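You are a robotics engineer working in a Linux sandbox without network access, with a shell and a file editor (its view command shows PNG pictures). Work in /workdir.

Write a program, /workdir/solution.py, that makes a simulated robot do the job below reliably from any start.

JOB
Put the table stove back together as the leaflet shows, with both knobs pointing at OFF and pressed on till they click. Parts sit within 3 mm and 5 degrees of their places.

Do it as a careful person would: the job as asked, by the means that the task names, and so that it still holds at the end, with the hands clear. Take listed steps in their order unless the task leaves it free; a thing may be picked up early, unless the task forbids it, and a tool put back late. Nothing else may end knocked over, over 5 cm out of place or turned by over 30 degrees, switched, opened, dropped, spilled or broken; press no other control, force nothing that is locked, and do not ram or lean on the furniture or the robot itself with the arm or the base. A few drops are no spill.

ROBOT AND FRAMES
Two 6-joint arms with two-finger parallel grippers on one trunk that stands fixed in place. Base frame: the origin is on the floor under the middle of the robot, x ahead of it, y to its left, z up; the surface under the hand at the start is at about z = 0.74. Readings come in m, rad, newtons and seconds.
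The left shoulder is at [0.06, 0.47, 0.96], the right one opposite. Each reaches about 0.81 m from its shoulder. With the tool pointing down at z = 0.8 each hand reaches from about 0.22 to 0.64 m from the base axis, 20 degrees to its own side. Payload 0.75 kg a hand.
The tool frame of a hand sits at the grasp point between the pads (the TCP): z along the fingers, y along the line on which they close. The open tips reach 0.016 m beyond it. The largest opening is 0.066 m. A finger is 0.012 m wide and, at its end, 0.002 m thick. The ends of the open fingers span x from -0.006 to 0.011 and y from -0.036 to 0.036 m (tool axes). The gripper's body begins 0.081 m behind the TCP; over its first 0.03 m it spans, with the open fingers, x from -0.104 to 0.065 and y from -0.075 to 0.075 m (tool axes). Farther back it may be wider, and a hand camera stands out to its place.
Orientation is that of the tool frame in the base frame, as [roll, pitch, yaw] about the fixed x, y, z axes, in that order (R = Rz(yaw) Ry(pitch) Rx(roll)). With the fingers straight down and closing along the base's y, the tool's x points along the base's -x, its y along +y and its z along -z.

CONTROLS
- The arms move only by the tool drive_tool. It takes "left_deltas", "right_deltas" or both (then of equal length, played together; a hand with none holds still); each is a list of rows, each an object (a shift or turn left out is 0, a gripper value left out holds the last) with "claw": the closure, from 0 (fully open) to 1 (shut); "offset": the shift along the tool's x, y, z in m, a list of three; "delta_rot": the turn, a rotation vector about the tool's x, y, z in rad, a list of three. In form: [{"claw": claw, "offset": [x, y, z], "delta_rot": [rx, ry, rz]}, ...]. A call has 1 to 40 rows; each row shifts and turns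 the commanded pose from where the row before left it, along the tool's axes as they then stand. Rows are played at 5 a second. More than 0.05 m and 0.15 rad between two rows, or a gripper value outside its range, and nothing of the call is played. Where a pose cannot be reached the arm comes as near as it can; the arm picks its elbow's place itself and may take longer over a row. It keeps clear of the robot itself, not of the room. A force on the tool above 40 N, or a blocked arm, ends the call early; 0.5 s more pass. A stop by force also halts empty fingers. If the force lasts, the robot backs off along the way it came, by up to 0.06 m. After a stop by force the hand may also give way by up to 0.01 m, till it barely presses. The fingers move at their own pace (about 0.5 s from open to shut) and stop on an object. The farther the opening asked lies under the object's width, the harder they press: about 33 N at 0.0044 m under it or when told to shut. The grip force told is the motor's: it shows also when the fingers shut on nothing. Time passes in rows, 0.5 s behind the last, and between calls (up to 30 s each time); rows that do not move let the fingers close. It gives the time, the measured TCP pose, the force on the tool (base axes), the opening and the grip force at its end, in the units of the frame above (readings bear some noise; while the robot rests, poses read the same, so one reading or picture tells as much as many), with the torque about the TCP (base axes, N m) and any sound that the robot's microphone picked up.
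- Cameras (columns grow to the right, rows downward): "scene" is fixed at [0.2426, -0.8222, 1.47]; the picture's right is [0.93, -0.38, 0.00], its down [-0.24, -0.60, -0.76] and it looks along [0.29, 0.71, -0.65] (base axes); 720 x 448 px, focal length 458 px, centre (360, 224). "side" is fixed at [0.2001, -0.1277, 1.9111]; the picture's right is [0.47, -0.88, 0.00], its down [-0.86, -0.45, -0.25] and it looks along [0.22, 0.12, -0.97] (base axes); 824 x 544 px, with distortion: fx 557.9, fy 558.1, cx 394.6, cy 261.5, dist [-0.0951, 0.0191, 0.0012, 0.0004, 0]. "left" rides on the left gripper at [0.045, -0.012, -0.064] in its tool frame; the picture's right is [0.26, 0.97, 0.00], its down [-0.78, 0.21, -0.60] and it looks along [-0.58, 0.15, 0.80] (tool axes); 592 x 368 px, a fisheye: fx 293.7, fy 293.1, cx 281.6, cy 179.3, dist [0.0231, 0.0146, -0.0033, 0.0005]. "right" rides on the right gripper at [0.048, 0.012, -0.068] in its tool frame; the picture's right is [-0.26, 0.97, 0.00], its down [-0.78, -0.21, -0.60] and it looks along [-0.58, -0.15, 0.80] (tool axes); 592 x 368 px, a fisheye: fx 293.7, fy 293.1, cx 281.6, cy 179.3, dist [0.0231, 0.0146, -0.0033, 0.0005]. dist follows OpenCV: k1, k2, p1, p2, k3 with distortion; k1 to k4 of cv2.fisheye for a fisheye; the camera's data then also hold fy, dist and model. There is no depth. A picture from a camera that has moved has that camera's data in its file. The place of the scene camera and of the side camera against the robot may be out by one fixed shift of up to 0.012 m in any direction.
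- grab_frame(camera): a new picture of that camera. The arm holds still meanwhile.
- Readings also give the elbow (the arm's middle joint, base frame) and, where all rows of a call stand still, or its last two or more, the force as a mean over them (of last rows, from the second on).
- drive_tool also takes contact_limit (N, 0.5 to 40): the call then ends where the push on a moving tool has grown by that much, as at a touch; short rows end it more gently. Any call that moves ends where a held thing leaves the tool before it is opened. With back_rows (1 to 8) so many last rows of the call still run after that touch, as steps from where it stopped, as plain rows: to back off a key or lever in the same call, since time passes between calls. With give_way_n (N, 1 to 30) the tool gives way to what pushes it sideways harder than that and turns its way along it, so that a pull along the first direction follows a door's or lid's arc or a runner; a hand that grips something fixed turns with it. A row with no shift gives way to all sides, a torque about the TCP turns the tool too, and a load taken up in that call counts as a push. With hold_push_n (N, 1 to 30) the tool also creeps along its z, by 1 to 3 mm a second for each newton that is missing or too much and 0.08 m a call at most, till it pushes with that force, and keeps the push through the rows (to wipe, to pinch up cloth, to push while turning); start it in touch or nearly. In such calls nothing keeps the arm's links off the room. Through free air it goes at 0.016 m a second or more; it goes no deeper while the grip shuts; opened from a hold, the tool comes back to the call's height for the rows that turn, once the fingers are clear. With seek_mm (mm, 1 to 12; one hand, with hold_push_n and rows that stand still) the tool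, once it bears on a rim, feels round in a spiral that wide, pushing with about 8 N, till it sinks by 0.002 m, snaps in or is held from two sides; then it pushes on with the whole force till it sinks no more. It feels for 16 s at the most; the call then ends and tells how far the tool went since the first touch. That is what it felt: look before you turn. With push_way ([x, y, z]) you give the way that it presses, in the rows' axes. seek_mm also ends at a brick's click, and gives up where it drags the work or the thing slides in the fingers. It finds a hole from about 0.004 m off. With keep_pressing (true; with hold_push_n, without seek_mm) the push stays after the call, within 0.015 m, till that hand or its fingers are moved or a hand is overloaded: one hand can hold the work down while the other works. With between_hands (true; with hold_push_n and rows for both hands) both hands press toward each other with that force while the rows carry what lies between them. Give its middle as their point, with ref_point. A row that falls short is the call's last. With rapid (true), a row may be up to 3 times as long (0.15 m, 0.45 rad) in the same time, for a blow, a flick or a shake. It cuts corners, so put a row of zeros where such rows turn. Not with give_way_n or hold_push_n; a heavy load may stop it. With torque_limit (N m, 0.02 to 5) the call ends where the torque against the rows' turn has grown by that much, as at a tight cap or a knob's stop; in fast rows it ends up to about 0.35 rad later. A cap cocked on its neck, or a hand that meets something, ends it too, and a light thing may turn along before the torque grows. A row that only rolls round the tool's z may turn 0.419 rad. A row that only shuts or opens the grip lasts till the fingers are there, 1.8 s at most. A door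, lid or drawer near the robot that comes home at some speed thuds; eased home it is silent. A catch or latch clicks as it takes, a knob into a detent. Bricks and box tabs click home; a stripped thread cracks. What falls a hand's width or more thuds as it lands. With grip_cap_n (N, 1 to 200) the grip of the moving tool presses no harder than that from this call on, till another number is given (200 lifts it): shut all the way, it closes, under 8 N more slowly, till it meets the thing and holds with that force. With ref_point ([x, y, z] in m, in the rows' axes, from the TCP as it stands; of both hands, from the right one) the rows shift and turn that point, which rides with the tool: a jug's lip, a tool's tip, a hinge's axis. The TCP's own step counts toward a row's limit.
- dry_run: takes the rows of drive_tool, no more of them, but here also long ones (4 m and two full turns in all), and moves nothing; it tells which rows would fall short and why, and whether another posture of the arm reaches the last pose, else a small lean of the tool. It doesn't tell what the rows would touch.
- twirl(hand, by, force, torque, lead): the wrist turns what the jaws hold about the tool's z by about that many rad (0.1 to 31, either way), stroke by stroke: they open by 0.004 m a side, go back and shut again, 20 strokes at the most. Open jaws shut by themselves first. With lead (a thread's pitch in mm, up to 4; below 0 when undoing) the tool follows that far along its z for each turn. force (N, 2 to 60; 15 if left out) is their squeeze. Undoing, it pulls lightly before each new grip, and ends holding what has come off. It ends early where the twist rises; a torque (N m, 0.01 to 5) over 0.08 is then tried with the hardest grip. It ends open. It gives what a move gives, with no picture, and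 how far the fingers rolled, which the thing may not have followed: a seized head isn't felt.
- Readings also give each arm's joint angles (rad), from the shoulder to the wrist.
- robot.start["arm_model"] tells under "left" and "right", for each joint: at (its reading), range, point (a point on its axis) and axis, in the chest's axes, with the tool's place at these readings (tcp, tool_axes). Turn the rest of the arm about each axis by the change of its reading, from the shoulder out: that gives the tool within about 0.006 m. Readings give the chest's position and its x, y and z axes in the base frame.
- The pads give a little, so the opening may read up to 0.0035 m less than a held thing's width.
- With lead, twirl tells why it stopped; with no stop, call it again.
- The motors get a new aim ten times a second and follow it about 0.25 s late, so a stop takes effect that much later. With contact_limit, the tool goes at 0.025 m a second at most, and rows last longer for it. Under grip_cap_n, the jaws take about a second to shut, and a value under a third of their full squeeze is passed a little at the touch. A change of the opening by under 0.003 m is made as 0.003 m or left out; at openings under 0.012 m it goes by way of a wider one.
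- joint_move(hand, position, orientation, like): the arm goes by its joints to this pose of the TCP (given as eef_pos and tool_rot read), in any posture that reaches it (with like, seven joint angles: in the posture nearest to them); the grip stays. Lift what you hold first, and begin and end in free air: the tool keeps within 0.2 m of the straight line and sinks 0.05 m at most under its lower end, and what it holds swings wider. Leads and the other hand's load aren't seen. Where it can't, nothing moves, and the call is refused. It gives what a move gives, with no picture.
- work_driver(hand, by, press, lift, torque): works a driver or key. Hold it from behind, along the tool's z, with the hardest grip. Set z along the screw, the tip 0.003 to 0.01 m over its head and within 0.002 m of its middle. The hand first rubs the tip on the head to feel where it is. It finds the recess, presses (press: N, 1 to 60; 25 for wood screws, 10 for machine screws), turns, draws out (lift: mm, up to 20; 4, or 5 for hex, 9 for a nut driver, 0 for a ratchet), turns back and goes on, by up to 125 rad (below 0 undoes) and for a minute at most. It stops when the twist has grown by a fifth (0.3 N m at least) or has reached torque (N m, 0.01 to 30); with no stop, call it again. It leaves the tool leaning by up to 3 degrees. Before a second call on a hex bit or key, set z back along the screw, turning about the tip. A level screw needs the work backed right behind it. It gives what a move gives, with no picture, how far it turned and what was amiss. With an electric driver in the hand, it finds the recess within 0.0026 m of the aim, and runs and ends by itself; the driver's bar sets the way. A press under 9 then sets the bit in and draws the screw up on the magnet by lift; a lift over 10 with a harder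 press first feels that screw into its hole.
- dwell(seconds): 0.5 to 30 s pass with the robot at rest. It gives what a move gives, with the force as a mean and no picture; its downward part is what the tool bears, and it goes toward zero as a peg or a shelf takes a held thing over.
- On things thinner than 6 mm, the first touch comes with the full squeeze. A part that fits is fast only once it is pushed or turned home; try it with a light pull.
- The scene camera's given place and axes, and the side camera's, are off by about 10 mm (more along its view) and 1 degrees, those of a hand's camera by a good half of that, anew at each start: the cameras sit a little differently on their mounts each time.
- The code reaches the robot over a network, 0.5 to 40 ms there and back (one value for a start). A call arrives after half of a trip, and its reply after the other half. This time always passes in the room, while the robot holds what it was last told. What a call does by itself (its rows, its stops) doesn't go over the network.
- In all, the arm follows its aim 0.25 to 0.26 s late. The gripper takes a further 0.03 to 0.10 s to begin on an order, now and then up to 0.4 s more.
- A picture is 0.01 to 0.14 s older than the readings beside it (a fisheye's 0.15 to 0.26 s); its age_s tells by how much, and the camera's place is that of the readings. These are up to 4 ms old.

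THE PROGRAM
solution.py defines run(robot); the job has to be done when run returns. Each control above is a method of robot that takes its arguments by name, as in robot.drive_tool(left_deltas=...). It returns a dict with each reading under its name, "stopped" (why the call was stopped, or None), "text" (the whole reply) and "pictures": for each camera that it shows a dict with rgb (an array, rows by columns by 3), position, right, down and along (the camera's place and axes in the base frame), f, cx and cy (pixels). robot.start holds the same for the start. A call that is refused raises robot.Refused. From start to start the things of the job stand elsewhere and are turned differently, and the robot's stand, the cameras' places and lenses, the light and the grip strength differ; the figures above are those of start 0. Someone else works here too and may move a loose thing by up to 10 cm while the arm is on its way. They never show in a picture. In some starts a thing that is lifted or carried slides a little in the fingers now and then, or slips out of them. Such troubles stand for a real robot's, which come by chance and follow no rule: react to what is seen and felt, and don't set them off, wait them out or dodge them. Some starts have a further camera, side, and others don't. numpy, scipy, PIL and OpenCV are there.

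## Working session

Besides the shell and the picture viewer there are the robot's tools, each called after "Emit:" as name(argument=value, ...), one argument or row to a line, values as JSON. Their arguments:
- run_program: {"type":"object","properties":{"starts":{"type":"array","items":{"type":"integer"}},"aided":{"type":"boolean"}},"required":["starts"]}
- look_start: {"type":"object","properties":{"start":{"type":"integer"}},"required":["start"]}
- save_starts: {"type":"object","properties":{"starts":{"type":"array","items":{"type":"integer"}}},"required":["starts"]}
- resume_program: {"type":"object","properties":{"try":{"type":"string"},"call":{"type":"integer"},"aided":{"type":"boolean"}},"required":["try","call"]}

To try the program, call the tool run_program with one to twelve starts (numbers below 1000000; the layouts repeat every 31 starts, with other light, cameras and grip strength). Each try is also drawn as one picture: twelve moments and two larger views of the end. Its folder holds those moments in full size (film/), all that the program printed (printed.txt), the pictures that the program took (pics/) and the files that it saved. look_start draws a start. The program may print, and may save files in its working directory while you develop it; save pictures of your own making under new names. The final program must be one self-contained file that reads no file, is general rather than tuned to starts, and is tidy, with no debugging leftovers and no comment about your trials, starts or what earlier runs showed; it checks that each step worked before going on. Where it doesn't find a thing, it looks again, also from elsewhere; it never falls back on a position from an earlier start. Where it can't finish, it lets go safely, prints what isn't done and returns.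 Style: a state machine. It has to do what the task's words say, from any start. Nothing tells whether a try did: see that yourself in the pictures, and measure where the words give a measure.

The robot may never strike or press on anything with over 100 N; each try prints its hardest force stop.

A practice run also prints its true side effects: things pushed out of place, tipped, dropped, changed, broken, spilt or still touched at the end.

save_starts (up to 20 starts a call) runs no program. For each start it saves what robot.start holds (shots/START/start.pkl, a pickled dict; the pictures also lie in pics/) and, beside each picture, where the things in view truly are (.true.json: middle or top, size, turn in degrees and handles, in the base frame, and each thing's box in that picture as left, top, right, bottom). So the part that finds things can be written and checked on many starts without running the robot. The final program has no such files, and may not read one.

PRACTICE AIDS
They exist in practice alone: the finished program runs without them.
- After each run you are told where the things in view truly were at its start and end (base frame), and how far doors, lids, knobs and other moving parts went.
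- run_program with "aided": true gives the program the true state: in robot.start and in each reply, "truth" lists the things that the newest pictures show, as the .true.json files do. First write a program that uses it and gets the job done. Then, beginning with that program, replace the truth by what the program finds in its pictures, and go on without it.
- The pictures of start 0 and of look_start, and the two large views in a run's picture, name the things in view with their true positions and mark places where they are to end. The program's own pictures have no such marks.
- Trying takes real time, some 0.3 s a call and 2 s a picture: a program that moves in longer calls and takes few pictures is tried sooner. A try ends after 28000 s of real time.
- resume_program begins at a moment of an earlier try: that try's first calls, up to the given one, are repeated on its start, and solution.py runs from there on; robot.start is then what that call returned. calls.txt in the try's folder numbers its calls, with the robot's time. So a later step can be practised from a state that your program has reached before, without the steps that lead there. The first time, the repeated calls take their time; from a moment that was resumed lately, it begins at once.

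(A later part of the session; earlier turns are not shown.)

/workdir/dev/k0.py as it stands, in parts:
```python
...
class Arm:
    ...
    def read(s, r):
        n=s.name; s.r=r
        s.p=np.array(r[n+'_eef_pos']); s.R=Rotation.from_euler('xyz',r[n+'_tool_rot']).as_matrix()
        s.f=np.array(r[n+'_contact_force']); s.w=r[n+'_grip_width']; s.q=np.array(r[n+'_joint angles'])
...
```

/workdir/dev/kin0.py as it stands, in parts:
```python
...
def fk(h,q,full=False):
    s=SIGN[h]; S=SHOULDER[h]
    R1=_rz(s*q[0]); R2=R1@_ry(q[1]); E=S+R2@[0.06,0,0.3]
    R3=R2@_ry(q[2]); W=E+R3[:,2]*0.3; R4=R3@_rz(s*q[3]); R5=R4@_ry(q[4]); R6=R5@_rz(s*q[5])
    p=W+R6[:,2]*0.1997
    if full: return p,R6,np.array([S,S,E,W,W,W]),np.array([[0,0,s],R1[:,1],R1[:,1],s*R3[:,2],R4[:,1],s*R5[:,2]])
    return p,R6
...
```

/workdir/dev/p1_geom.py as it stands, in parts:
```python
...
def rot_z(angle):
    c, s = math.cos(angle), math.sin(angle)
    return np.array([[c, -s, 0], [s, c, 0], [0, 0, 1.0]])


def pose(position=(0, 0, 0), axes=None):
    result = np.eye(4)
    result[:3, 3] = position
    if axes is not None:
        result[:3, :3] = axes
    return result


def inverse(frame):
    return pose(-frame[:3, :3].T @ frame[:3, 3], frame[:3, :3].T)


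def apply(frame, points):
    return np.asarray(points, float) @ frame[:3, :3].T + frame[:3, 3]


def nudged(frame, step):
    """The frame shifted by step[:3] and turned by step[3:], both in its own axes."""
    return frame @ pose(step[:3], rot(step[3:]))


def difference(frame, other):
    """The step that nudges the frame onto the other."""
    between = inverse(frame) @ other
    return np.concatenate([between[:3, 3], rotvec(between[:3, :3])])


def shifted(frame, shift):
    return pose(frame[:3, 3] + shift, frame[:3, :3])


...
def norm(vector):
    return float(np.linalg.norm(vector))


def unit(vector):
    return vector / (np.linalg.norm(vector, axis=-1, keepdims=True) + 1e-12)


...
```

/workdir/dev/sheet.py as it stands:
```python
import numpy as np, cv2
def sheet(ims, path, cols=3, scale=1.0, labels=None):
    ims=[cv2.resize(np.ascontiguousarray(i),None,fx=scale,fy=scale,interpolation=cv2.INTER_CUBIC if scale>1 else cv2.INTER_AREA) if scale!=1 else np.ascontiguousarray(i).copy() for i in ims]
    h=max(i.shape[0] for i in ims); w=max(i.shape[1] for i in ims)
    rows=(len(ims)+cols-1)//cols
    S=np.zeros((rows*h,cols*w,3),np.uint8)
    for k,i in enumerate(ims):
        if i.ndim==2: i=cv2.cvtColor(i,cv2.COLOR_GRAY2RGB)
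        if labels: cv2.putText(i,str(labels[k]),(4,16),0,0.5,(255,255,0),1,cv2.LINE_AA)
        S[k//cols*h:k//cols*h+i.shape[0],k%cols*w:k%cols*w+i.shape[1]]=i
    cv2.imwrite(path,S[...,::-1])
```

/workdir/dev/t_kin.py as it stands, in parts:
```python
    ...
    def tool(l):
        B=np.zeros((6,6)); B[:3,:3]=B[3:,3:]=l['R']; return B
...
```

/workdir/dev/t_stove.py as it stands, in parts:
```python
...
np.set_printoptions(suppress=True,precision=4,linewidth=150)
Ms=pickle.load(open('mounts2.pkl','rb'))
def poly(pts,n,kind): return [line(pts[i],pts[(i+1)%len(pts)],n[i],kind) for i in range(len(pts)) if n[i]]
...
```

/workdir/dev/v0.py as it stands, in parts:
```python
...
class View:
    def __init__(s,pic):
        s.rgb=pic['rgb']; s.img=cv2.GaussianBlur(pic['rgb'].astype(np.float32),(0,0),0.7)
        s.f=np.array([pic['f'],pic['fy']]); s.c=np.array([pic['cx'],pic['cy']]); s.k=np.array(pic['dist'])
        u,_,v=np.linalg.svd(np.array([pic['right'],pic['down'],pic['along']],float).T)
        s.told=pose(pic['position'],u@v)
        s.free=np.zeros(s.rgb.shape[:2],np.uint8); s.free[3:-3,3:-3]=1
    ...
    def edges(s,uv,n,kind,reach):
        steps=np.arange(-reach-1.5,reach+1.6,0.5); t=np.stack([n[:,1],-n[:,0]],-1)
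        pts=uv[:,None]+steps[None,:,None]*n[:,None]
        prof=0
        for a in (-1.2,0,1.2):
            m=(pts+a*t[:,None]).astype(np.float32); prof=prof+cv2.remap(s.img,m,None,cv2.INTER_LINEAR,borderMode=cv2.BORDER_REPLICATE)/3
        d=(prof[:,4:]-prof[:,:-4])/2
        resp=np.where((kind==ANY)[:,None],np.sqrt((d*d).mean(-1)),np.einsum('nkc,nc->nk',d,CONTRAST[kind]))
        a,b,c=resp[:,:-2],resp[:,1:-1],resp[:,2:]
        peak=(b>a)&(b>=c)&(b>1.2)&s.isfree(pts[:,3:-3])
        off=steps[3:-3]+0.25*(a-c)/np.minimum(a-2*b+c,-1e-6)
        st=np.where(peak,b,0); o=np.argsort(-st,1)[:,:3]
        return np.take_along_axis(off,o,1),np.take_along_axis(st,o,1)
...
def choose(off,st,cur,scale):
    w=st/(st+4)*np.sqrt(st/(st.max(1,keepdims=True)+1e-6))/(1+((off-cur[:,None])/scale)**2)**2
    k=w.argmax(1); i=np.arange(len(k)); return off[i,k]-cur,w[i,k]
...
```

```bash
cd /workdir/dev
python3 -c "
import pickle,sys,cv2,numpy as np
from sheet import sheet
L=pickle.load(open('../runs/004_start0/log.pkl','rb'))
g=lambda x:(255*np.clip(x/160.,0,1)**0.6).astype('uint8')
def c(i,x,y,w=120,h=90):
    im=g(L[i]['pic']['rgb'])[max(0,y-h//2):y+h//2,max(0,x-w//2):x+w//2]
    return cv2.resize(im,(600,450),interpolation=cv2.INTER_LANCZOS4)[::-1,::-1]
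sheet([c(19,290,230,200,150),c(19,320,160,200,150),c(18,300,170,240,180),c(18,260,280,200,150),c(5,210,160,160,120),c(23,270,110,160,120)],'../pics/z.png',3)
"
```

```text
(no output)
```

View /workdir/pics/z.png

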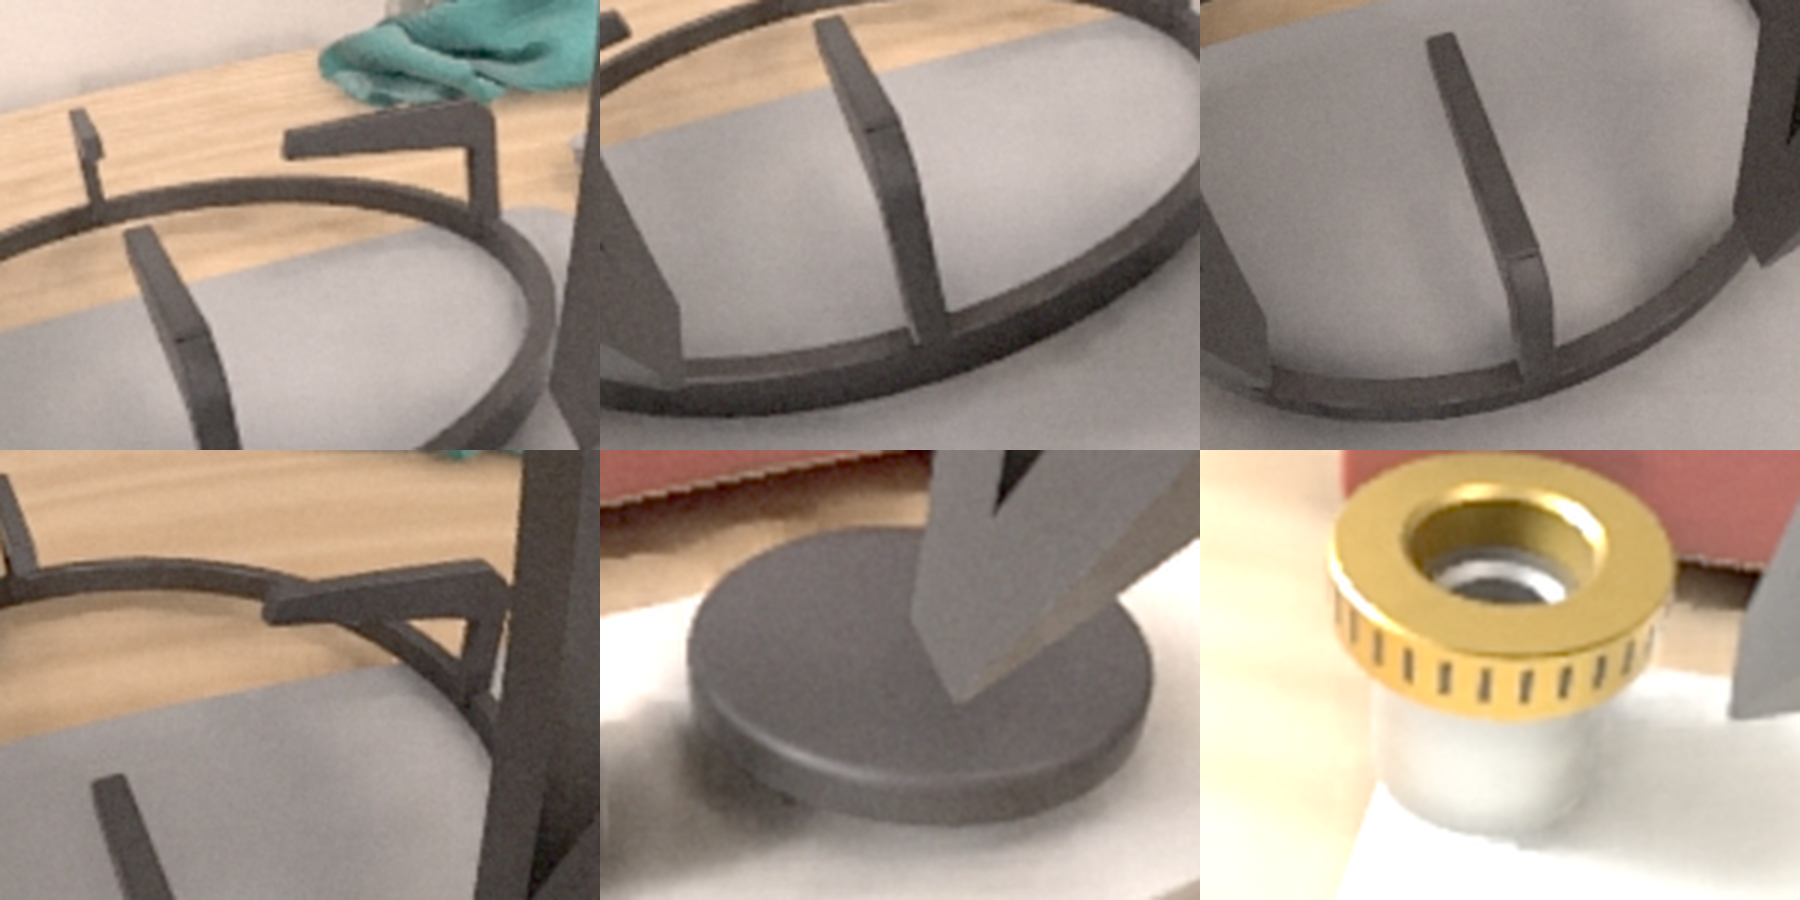

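```bash
cd /workdir/dev; cat > p2_shape.py <<'E'

# ---------------------------------------------------------------------------
# Shapes: the edges by which each thing is known in a picture (sizes in mm)
# ---------------------------------------------------------------------------

NONE, ANY, DARK, LIGHT, GOLD, RED = range(-1, 5)
CONTRAST = np.array([[0, 0, 0], [0.33, 0.34, 0.33], [-0.33, -0.34, -0.33], [-0.6, -0.4, 1.0], [-1.0, 0.6, 0.4]],
                    np.float32)


class Shape:
    """Points on edges, each with the normals of its two faces and the contrast that it shows."""

    def __init__(self):
        self.table = np.zeros((0, 18))
        self.cylinders = []

    def add(self, points, tangents, face_a, face_b, outward, fillet, rim, crease):
        """rim is the contrast where one face is in view, crease where both are."""
        rows = np.zeros((len(points), 18))
        for k, value in enumerate((points * MM, tangents, face_a, face_b, outward)):
            rows[:, 3 * k:3 * k + 3] = value
        rows[:, 15:] = fillet * MM, rim, crease
        self.table = np.vstack([self.table, rows])

    def circle(self, radius, z, count, facing, rim, crease=NONE, wall=1, fillet=0.0, centre=(0, 0)):
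        """The edge between a level face (facing up or down) and a wall that faces out (1) or in (-1)."""
        angle = (np.arange(count) + 0.5) * 2 * math.pi / count
        radial = np.stack([np.cos(angle), np.sin(angle), 0 * angle], 1)
        points = np.array([*centre, z - facing * fillet]) + (radius - wall * fillet) * radial
        self.add(points, np.cross(UP, radial), facing * UP, wall * radial, wall * radial + facing * UP,
                 fillet, rim, crease)

    def cylinder(self, radius, low, high, count, rim, crease=NONE, fillet=0.0, centre=(0, 0), ends=(1, -1)):
        for facing in ends:
            self.circle(radius, high if facing > 0 else low, count, facing, rim, crease, 1, fillet, centre)
        self.cylinders.append((np.array(centre) * MM, radius * MM, low * MM, high * MM, rim))

    def line(self, start, end, count, face_a, face_b, rim, crease=NONE, fillet=0.0, outward=None):
        start, end, face_a, face_b = (np.array(v, float) for v in (start, end, face_a, face_b))
        share = (np.arange(count)[:, None] + 0.5) / count
        points = start + share * (end - start) - fillet * (face_a + face_b)
        self.add(points, unit(end - start), face_a, face_b, face_a + face_b if outward is None else outward,
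                 fillet, rim, crease)

    def mark(self, corners, z, counts, contrast):
        """A flat mark on a level face; its corners run anticlockwise."""
        for k, count in enumerate(counts):
            start, end = np.array([*corners[k], z]), np.array([*corners[(k + 1) % len(corners)], z])
            self.line(start, end, count, UP, UP, NONE, contrast, outward=np.cross(end - start, UP))

    def plate(self, corners, counts, thickness, heading, contrast, fillet=0.0):
        """An upright plate; its corners (along the heading, up) run anticlockwise."""
        along, across = rot_z(heading)[:, 0], rot_z(heading)[:, 1]
        for k, count in enumerate(counts):
            start, end = (c[0] * along + c[1] * UP for c in (corners[k], corners[(k + 1) % len(corners)]))
            for side in (across, -across):
                half = side * thickness / 2
                self.line(start + half, end + half, count, side, unit(np.cross(across, end - start)), contrast,
                          fillet=fillet)

    def outline(self, eye):
        """Points, tangents and contrasts of the edges in view from the eye; the inside is on the left."""
        table = self.table
        sight = unit(table[:, :3] - eye)
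        shown = ((sight * table[:, 6:9]).sum(1) < 0).astype(int) + ((sight * table[:, 9:12]).sum(1) < 0)
        kinds = np.choose(shown, [NONE, table[:, 16], table[:, 17]]).astype(int)
        normal = unit(np.cross(sight, table[:, 3:6]))
        outward = np.where((shown == 2)[:, None] & (table[:, 15:16] == 0), table[:, 12:15] - table[:, 6:9] * (
            table[:, 12:15] * table[:, 6:9]).sum(1, keepdims=True), table[:, 12:15])
        sign = np.sign((normal * outward).sum(1, keepdims=True))
        bulge = np.where((shown == 1)[:, None], normal * sign, unit(table[:, 12:15]))
        points, tangents, kinds = [table[:, :3] + bulge * table[:, 15:16]], [table[:, 3:6] * sign], [kinds]
        for centre, radius, low, high, rim in self.cylinders:
            toward = eye[:2] - centre
            if norm(toward) > 1.3 * radius and high - low > 5 * MM:
                heights = np.linspace(low + 2 * MM, high - 2 * MM, max(2, round((high - low) / (3 * MM))))
                for side in (1, -1):
                    angle = math.atan2(toward[1], toward[0]) + side * math.acos(radius / norm(toward))
                    points.append(np.array([*centre, 0]) + radius * rot_z(angle)[:, 0] + heights[:, None] * UP)
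                    tangents.append(np.tile(side * UP, (len(heights), 1)))
                    kinds.append(np.full(len(heights), rim))
        points, tangents, kinds = np.concatenate(points), np.concatenate(tangents), np.concatenate(kinds)
        keep = (kinds != NONE) & ~self.hides(points, eye)
        return points[keep], tangents[keep], kinds[keep]

    def hides(self, points, eye, margin=-0.8 * MM):
        """Which points lie behind the shape's cylinders."""
        ray = eye - points
        rise = np.where(abs(ray[:, 2]) < 1e-9, 1e-9, ray[:, 2])
        hidden = np.zeros(len(points), bool)
        for centre, radius, low, high, _ in self.cylinders:
            enter, leave = np.sort([(low - margin - points[:, 2]) / rise, (high + margin - points[:, 2]) / rise], 0)
            enter, leave = np.maximum(enter, 0), np.minimum(leave, 1)
            offset, flat = points[:, :2] - centre, ray[:, :2]
            nearest = np.clip(-(offset * flat).sum(1) / ((flat * flat).sum(1) + 1e-12), enter, leave)
            hidden |= (enter < leave) & (np.linalg.norm(offset + nearest[:, None] * flat, axis=1) < radius + margin)
        return hidden

E
cat > p3_view.py <<'E'

# ---------------------------------------------------------------------------
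# Pictures of the hand cameras, and the fitting of shapes to them
# ---------------------------------------------------------------------------

FINGER_SECTIONS = np.array([  # z, then the spans in x and, from the tip's inner face, in y
    (16, -0.3, 9.5, 0, 2.1), (-18, -12.7, 16.3, 3.4, 16.8), (-22, -14, 24, 3.8, 22), (-30, -17, 29, 4.6, 28),
    (-44, -22, 30, 6, 34), (-66, -30, 20, 8, 50)]) * MM


def finger_corners(opening, side, depths):
    """The four corners of a finger's section at each of the depths, in the tool frame."""
    spans = [np.interp(-depths, -FINGER_SECTIONS[:, 0], FINGER_SECTIONS[:, k]) for k in range(5)]
    return np.stack([np.stack([spans[x], side * (opening / 2 + spans[y]), spans[0]], 1)
                     for x in (1, 2) for y in (3, 4)], 1)


def finger_outline(opening):
    points, tangents = [], []
    for side in (1, -1):
        near, far = np.array([0.0095, side * opening / 2, 0.016]), np.array([-0.0003, side * opening / 2, 0.016])
        outer = near + [0, side * 0.0021, 0]
        back, inner = np.array([0.2, side * 0.432, -1]), np.array([-0.363, side * 0.1, -1])
        for start, end, count in ((outer + 0.024 * back, outer + 0.001 * back, 14),
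                                  (0.88 * near + 0.12 * far, 0.12 * near + 0.88 * far, 6),
                                  (far + 0.002 * inner, far + 0.05 * inner, 16)):
            points.append(np.linspace(start, end, count))
            tangents.append(np.tile(side * unit(end - start), (count, 1)))
    points = np.concatenate(points)
    return points, np.concatenate(tangents), np.full(len(points), DARK)


class View:
    """One fisheye picture. camera is its pose in the room; clear marks the pixels that may be trusted."""

    def __init__(self, picture):
        self.image = cv2.GaussianBlur(picture['rgb'].astype(np.float32), (0, 0), 0.7)
        self.focal = np.array([picture['f'], picture['fy']])
        self.centre = np.array([picture['cx'], picture['cy']])
        self.lens = np.array(picture['dist'])
        left, _, right = np.linalg.svd(np.array([picture['right'], picture['down'], picture['along']]).T)
        self.camera = pose(picture['position'], left @ right)
        rows, columns = np.mgrid[:self.image.shape[0], :self.image.shape[1]]
        self.clear = np.hypot(columns - self.centre[0], rows - self.centre[1]) < 1.1 * self.focal[0]
        self.clear[:3] = self.clear[-30:] = self.clear[:, :3] = self.clear[:, -3:] = False
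        self.covers = []
        self.slopes = {}

    def pixels(self, points):
        """Where points in the camera's frame show."""
        radius = np.hypot(points[..., 0], points[..., 1]) + 1e-12
        angle = np.arctan2(radius, points[..., 2])
        square, k = angle * angle, self.lens
        scale = angle * (1 + square * (k[0] + square * (k[1] + square * (k[2] + square * k[3])))) / radius
        return points[..., :2] * scale[..., None] * self.focal + self.centre

    def project(self, points):
        return self.pixels(apply(inverse(self.camera), points))

    def cells(self, pixels):
        rows, columns = self.clear.shape
        return (np.clip(np.rint(pixels[..., 1]), 0, rows - 1).astype(int),
                np.clip(np.rint(pixels[..., 0]), 0, columns - 1).astype(int))

    def sees(self, pixels):
        return self.clear[self.cells(pixels)]

    def mask_fingers(self, mount, opening):
        mask = np.zeros(self.clear.shape, np.uint8)
        for side in (1, -1):
            corners = finger_corners(opening, side, np.arange(0.016, -0.0661, -0.002))
            corners = np.rint(self.pixels(apply(inverse(mount), corners))).astype(np.int32)
            for k in range(len(corners) - 1):
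                cv2.fillConvexPoly(mask, cv2.convexHull(corners[k:k + 2].reshape(-1, 2)), 1)
        self.clear &= cv2.dilate(mask, np.ones((7, 7), np.uint8)) == 0

    def covered(self, points):
        """Which points of the room lie behind one of the covers, the other things that are in view."""
        hidden = np.zeros(len(points), bool)
        for shape, place in self.covers:
            back = inverse(place)
            hidden |= shape.hides(apply(back, points), apply(back, self.camera[:3, 3]), 1.5 * MM)
        return hidden

    def pixels_and_normals(self, points, tangents):
        pixels = self.pixels(points)
        along = unit(self.pixels(points + 1e-4 * tangents) - pixels)
        return pixels, np.stack([-along[..., 1], along[..., 0]], -1)

    def edges(self, pixels, normals, kinds, reach):
        """Offsets and strengths of the three best edges of the wanted contrast along each normal."""
        steps = np.arange(-reach - 1.5, reach + 1.6, 0.5)
        lines = pixels[:, None] + steps[None, :, None] * normals[:, None]
        along = np.stack([normals[:, 1], -normals[:, 0]], -1)[:, None]
        profile = sum(cv2.remap(self.image, (lines + aside * along).astype(np.float32), None, cv2.INTER_LINEAR,
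                                borderMode=cv2.BORDER_REPLICATE) for aside in (-1.2, 0, 1.2)) / 3
        slope = (profile[:, 4:] - profile[:, :-4]) / 2
        response = np.where((kinds == ANY)[:, None], np.sqrt((slope * slope).mean(-1)),
                            np.einsum('nkc,nc->nk', slope, CONTRAST[kinds]))
        before, here, after = response[:, :-2], response[:, 1:-1], response[:, 2:]
        peak = (here > before) & (here >= after) & (here > 1.2) & self.sees(lines[:, 3:-3])
        offsets = steps[3:-3] + 0.25 * (before - after) / np.minimum(before - 2 * here + after, -1e-6)
        strengths = np.where(peak, here, 0)
        best = np.argsort(-strengths, 1)[:, :3]
        return np.take_along_axis(np.where(peak, offsets, 0), best, 1), np.take_along_axis(strengths, best, 1)

    def scan(self, outline, places, blur):
        """A quick score of an outline at each of many places in the room."""
        if blur not in self.slopes:
            soft = cv2.GaussianBlur(np.log(self.image + 25), (0, 0), blur) * (blur * 0.3)
            self.slopes[blur] = cv2.Sobel(soft, -1, 1, 0), cv2.Sobel(soft, -1, 0, 1)
        across, down = self.slopes[blur]
        points, tangents, kinds = outline
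        scores = []
        for first in range(0, len(places), 1000):
            seen = inverse(self.camera) @ places[first:first + 1000]
            axes = seen[:, :3, :3].transpose(0, 2, 1)
            pixels, normals = self.pixels_and_normals(points @ axes + seen[:, None, :3, 3], tangents @ axes)
            cells = self.cells(pixels)
            slope = across[cells] * normals[..., :1] + down[cells] * normals[..., 1:]
            response = np.where(kinds == ANY, np.sqrt((slope * slope).mean(-1)), (slope * CONTRAST[kinds]).sum(-1))
            scores.append((response / (abs(response) + 0.2) * self.clear[cells]).mean(1))
        return np.concatenate(scores)


class Fit:
    """A fitted place, the information behind it, and how many of the edges in view were met."""

    def __init__(self, place, information=None, met=0, shown=0, total=1):
        self.place, self.information, self.met = place, information, met
        self.quality, self.shown = met / max(shown, 1), shown / max(total, 1)


def nearest_edges(offsets, strengths, shifts, scale):
    misses = offsets - shifts[:, None]
    weights = strengths / (strengths + 4) * np.sqrt(strengths / (strengths.max(1, keepdims=True) + 1e-6))
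    weights = weights / (1 + (misses / scale) ** 2) ** 2
    best = np.arange(len(shifts)), weights.argmax(1)
    return misses[best], weights[best]


def fit(views, outline, place, shift, turn, reaches=(8, 5, 3, 2), prior=None):
    """Moves a place until the outline lies on edges in the views.

    shift and turn tell how far the truth may be from the prior, along and about the room's axes."""
    prior = place if prior is None else prior
    to_room = np.kron(np.eye(2), prior[:3, :3])
    stiffness = to_room.T @ np.diag(1 / np.concatenate([np.ones(3) * shift, np.ones(3) * turn]) ** 2) @ to_room
    for reach in reaches:
        found, total = [], 0
        for view in views:
            seen = inverse(view.camera) @ place
            points, tangents, kinds = outline(inverse(seen)[:3, 3])
            pixels, normals = view.pixels_and_normals(apply(seen, points), tangents @ seen[:3, :3].T)
            use = view.sees(pixels) & ~view.covered(apply(place, points))
            total += len(use)
            if use.sum() >= 4:
                points, pixels, normals = points[use], pixels[use], normals[use]
                moved = view.pixels(apply(seen, points + 1e-5 * np.eye(3)[:, None]))
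                gain = ((moved - pixels) * normals).sum(-1).T / 1e-5
                found.append((np.hstack([gain, np.cross(points, gain)]), *view.edges(pixels, normals, kinds[use], reach)))
        if not found:
            return Fit(place)
        gains, offsets, strengths = (np.concatenate(column) for column in zip(*found))
        step, strain = np.zeros(6), difference(prior, place)
        for scale in (1, 0.7, 0.5, 0.4):
            misses, weights = nearest_edges(offsets, strengths, gains @ step, scale * reach)
            information = (gains.T * weights) @ gains
            step += np.linalg.solve(information + stiffness, (gains.T * weights) @ misses - stiffness @ (strain + step))
        place = nudged(place, step)
    return Fit(place, information, int(((abs(misses) < 1) & (weights > 0.1)).sum()), len(misses), total)

E
cat > dbg.py <<'E'
import cv2, numpy as np
def draw(view,outline,place,im=None,col=(0,255,0),z=1,gam=0.7):
    if im is None: im=cv2.resize((255*(view.image/255.).clip(0,1)**gam).astype('uint8'),None,fx=z,fy=z,interpolation=cv2.INTER_CUBIC)
    eye=np.linalg.inv(place)[:3]@view.camera[:,3]
    P,Tn,kind=outline(eye); W=P@place[:3,:3].T+place[:3,3]; uv=view.project(W)
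    for (u,v),f in zip(uv,view.sees(uv)&~view.covered(W)):
        if abs(u)<1e4 and abs(v)<1e4: cv2.circle(im,(int(((u+.5)*z-.5)*8),int(((v+.5)*z-.5)*8)),7,col if f else (255,0,255),-1,cv2.LINE_AA,3)
    return im
def crop(view,outline,place,size=360,pad=14,gam=0.7):
    eye=np.linalg.inv(place)[:3]@view.camera[:,3]
    P,Tn,kind=outline(eye); W=P@place[:3,:3].T+place[:3,3]; uv=view.project(W)
    c=(uv.min(0)+uv.max(0))/2; h=min((uv.max(0)-uv.min(0)).max()/2+pad,300); z=size/2/h
    A=np.array([[z,0,size/2-z*c[0]],[0,z,size/2-z*c[1]]])
    im=cv2.warpAffine((255*(view.image/255.).clip(0,1)**gam).astype('uint8'),A,(size,size),flags=cv2.INTER_CUBIC)
    for (u,v),f in zip(uv*z+A[:,2],view.sees(uv)&~view.covered(W)):
        if abs(u)<1e4 and abs(v)<1e4: cv2.circle(im,(int(u*8),int(v*8)),8,(0,255,0) if f else (255,0,255),-1,cv2.LINE_AA,3)
    return im
E
cat > t_shapes.py <<'E'
for f in ('p1_geom','p2_shape','p3_view'): exec(open(f+'.py').read())
import pickle
from dbg import *; from sheet import sheet
np.set_printoptions(suppress=True,precision=2,linewidth=190)
def burner(g):
    R,zc,rb,rt,f=g; s=Shape()
    s.cylinder(R,zc,41,40,GOLD,fillet=f); s.cylinder(rt,0,zc,28,ANY,ends=(-1,),fillet=1); s.circle(rb,41,24,1,ANY,NONE,wall=-1); return s
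def cap(g):
    R,z0,f,rs=g; s=Shape(); s.cylinder(R,z0,14,48,DARK,fillet=f); s.cylinder(rs,0,z0,24,DARK,ends=(-1,)); return s
def knob(g):
    R,zb,f,bw,b0,b1,bf,m0,m1,mw=g; s=Shape(); s.cylinder(R,0,zb,36,DARK,fillet=f)
    s.mark([(m0,-mw),(m1,-mw),(m1,mw),(m0,mw)],29,[5,2,5,2],LIGHT); return s
def bowl(g):
    R,ri,rh,zh=g; s=Shape(); s.circle(R,18.6,72,1,ANY,ANY); s.circle(rh,zh,28,1,ANY,ANY,wall=-1); s.circle(ri,18.6,48,1,ANY,NONE,wall=-1); return s
def support(g):
    R,ri,h,th,r0,z0,z1,z2,rp,rc,z3,ro=g; s=Shape()
    for facing,z in((1,h),(-1,0)): s.circle(R,z,64,facing,DARK); s.circle(ri,z,64,facing,DARK,wall=-1)
    for k in range(4): s.plate([(r0,z0),(rp,z1),(rp,h+2),(ro,h+2),(ro,z3),(rc,38),(r0,z2)],[6,3,0,4,0,7,1],th,k*math.pi/2,DARK)
    return s
L=pickle.load(open('../runs/004_start0/log.pkl','rb')); Ms=pickle.load(open('mounts2.pkl','rb'))
exec(open('kin0.py').read())
off={'right':np.array([-14,5.3,-7.3,20.5,24.3,3.4])*MM,'left':np.array([12.2,9.5,-22.7,-56.8,35.9,-26.7])*MM}
def view(i):
    l=L[i]; v=View(l['pic']); h=l['hand']; M=Ms[0,h]; v.mask_fingers(M,l['w']); q=l['q'][[0,1,3,4,5,6]]
    v.camera=pose(*fk(h,q+off[h]))@inverse(pose(*fk(h,q)))@pose(l['p'],l['R'])@M; return v
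jobs=[('LB',burner,[29,31,13,17,.7],[1e-4,2,2,2,.3],[(i,[.308,-.199,.748],0) for i in (0,1,2,4,5,6)]),
('SB',burner,[23,31,13,16,.7],[1e-4,2,2,2,.3],[(i,[.328,.196,.748],0) for i in (21,22,23,25)]),
('LC',cap,[29,7,1.5,12],[1e-4,2,.5,1e-3],[(i,[.315,-.09,.748],0) for i in (0,1,2,3,4,5,6)]),
('K',knob,[17,19,1.5,4.5,-15,17,1,6,16,1.3],[1e-4,2,.5,1,1,1,.1,2,2,.5],[(i,[.315,-.031,.748],35) for i in (0,1,4,5,6)]+[(i,[.315,.031,.748],-35) for i in (4,6,25)]),
('B',bowl,[75,63,22,1],[1e-4,3,3,2],[(i,[.37,-.421,.748],0) for i in (13,14,15,16)]),
('P',support,[87,81,7,5,36,28,28,35,79,83,34,86],[1e-4]+[2]*11,[(i,[.645,-.341,.748],1) for i in (14,17,18,19,20)])]
ims=[]
for name,mk,g,sig,obs in jobs:
    g=np.array(g,float); items=[]
    for i,p,yaw in obs:
        v=view(i); P0=pose(p,rot_z(yaw*DEG)); sh=mk(g); ol=sh.outline(apply(inverse(P0),v.camera[:3,3]))
        Ts=np.array([shifted(P0,[a,b,c]) for a in np.arange(-30,31,2)*MM for b in np.arange(-30,31,2)*MM for c in np.arange(-12,13,4)*MM]); sc=v.scan(ol,Ts,2)
        r=max((fit([v],sh.outline,Ts[k],.01,[.03,.03,.1],(6,4,3,2)) for k in np.argsort(-sc)[[0,2,5,10,20]]),key=lambda r:r.met); items.append([v,r.place,P0])
    for reach in (5,4,4,3,3,2,2,2):
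        N=len(g)+6*len(items); H=np.zeros((N,N)); b=np.zeros(N); sh=mk(g); shs=[mk(g+e*1e-4) for e in np.eye(len(g))]
        for n,(v,T,P0) in enumerate(items):
            seen=inverse(v.camera)@T; eye=inverse(seen)[:3,3]; P,Tn,kind=sh.outline(eye); uv,nn=v.pixels_and_normals(apply(seen,P),Tn@seen[:3,:3].T); ok=v.sees(uv)
            J=[]
            for s2 in shs:
                P2=s2.outline(eye)[0]; J.append(((v.pixels(apply(seen,P2))-uv)*nn).sum(1)/1e-4 if len(P2)==len(P) else 0*uv[:,0])
            J+=[((v.pixels(apply(nudged(seen,e*1e-6),P))-uv)*nn).sum(1)/1e-6 for e in np.eye(6)]; J=np.stack(J,1)[ok]
            o,st=v.edges(uv[ok],nn[ok],kind[ok],reach); r,w=nearest_edges(o,st,0*o[:,0],reach*.6)
            idx=np.r_[np.arange(len(g)),len(g)+6*n+np.arange(6)]; H[np.ix_(idx,idx)]+=(J.T*w)@J; b[idx]+=(J.T*w)@r
            W=1/np.array([.02,.02,.02,.015,.015,.1])**2; H[idx[-6:],idx[-6:]]+=W; b[idx[-6:]]-=W*difference(P0,T)
        H[:len(g),:len(g)]+=np.diag(1/np.array(sig)**2); x=np.linalg.solve(H,b); g=g+x[:len(g)]
        for n,it in enumerate(items): it[1]=nudged(it[1],x[len(g)+6*n:len(g)+6*n+6])
    print(name,g,[round(fit([v],mk(g).outline,T,.01,.03,(2,)).quality,2) for v,T,_ in items])
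    ims+=[crop(v,mk(g).outline,T,400) for v,T,_ in (items[2],items[-2] if name!='LC' else items[5])]
sheet(ims,'../pics/z.png',4)
E
OMP_NUM_THREADS=1 python3 t_shapes.py
```

```text
LB [29.   30.11 13.43 16.98  0.24] [0.93, 0.95, 0.79, 0.7, 0.76, 0.8]
SB [23.   30.05 13.5  17.04  0.1 ] [0.94, 0.87, 0.79, 0.77]
LC [29.    5.65  2.59 12.  ] [0.98, 0.83, 0.55, 0.95, 0.92, 0.86, 0.93]
K [ 17.    17.76  -0.71   4.5  -15.    17.     1.     2.41  14.56   1.49] [0.85, 0.82, 0.86, 0.85, 0.9, 0.8, 0.95, 0.94]
B [75.   63.13 21.01  2.16] [0.88, 0.81, 0.88, 0.54]
P [87.   82.09  7.11  4.66 37.36 31.75 26.   37.04 80.89 86.82 34.   86.8 ] [0.85, 0.85, 0.8, 0.94, 0.85]
```

View /workdir/pics/z.png

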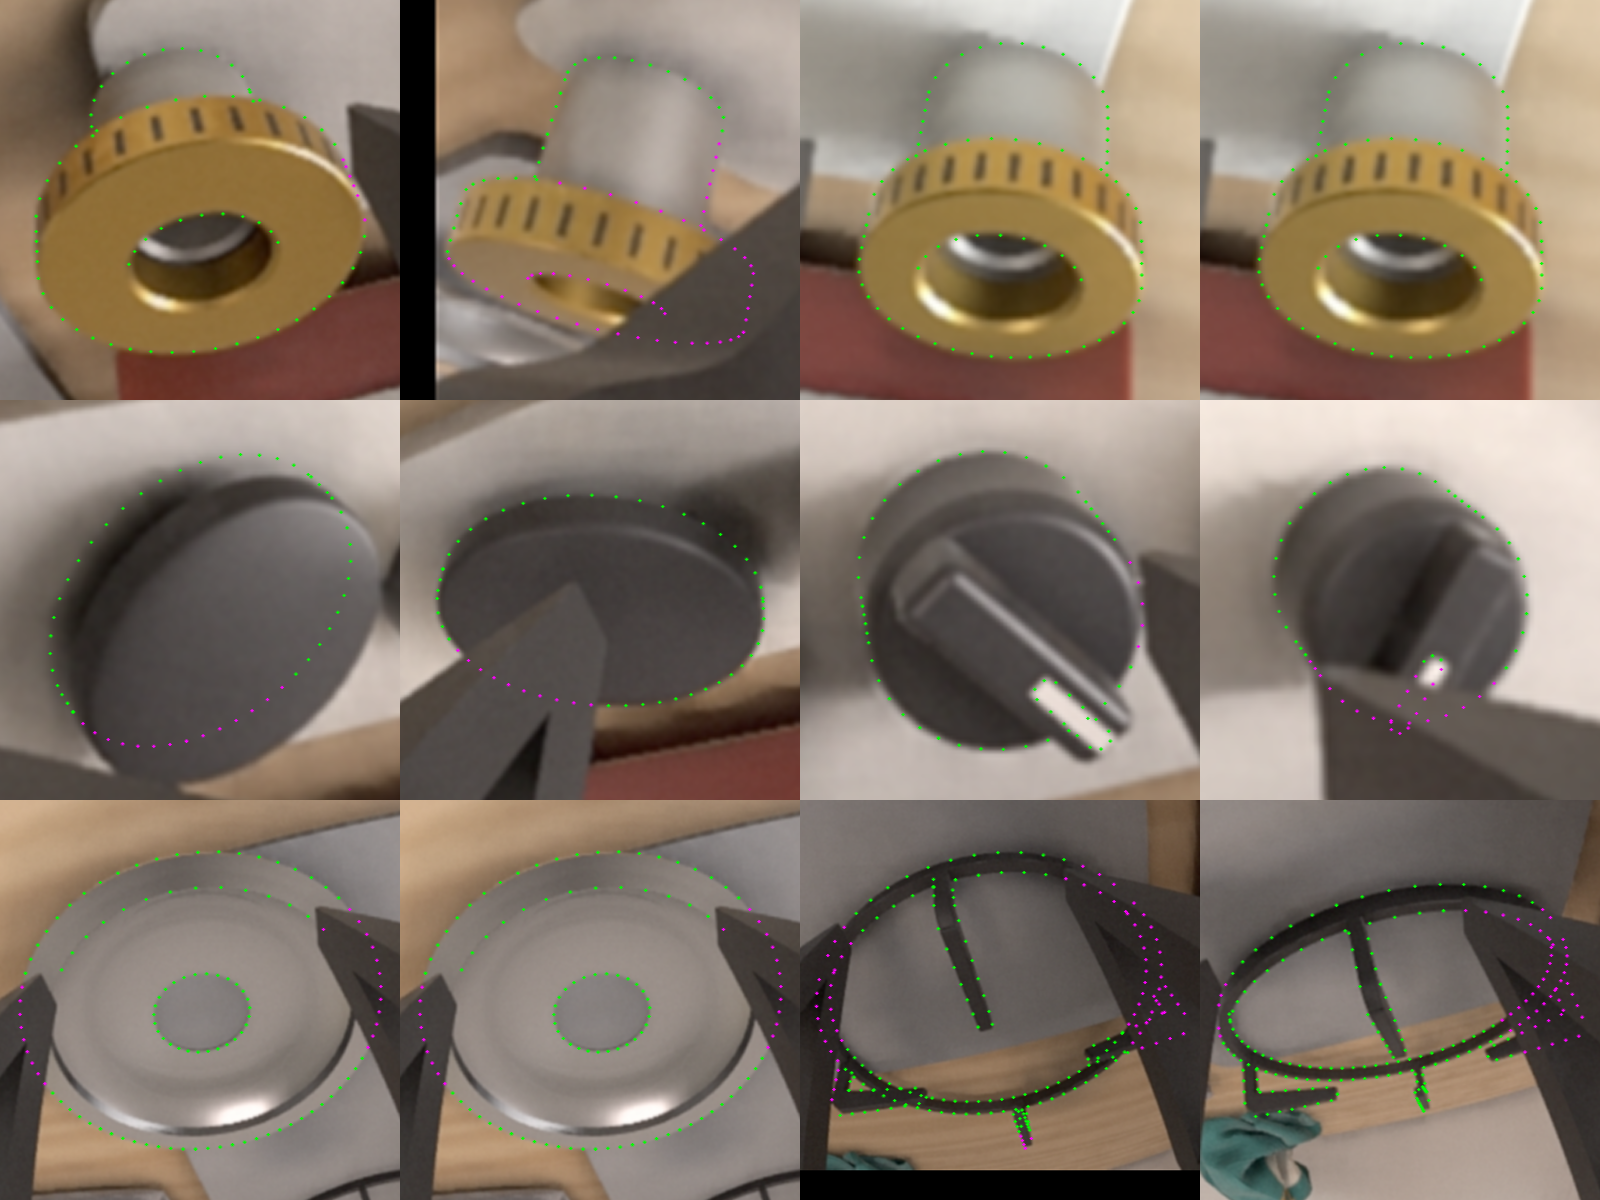

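```bash
cd /workdir; ls; ls dev; wc -l dev/*.py
```

```text
dev
pics
runs
shots
solution.py
start0
summ.py
summ.txt
summ2.py
base0.py
bundle.py
cam0.py
dbg.py
ex1.py
ex2.py
ex3.py
k0.py
kin0.py
mounts.pkl
mounts2.pkl
p1_geom.py
p2_shape.py
p3_view.py
sheet.py
stovefit.pkl
t_fing.py
t_fing2.py
t_kin.py
t_kin2.py
t_shapes.py
t_stove.py
v0.py
   39 dev/base0.py
   28 dev/bundle.py
   36 dev/cam0.py
   17 dev/dbg.py
   19 dev/ex1.py
   29 dev/ex2.py
   36 dev/ex3.py
   66 dev/k0.py
   27 dev/kin0.py
  106 dev/p1_geom.py
   99 dev/p2_shape.py
  172 dev/p3_view.py
   11 dev/sheet.py
   63 dev/t_fing.py
   42 dev/t_fing2.py
   35 dev/t_kin.py
   57 dev/t_kin2.py
   54 dev/t_shapes.py
   44 dev/t_stove.py
   98 dev/v0.py
 1078 total
```

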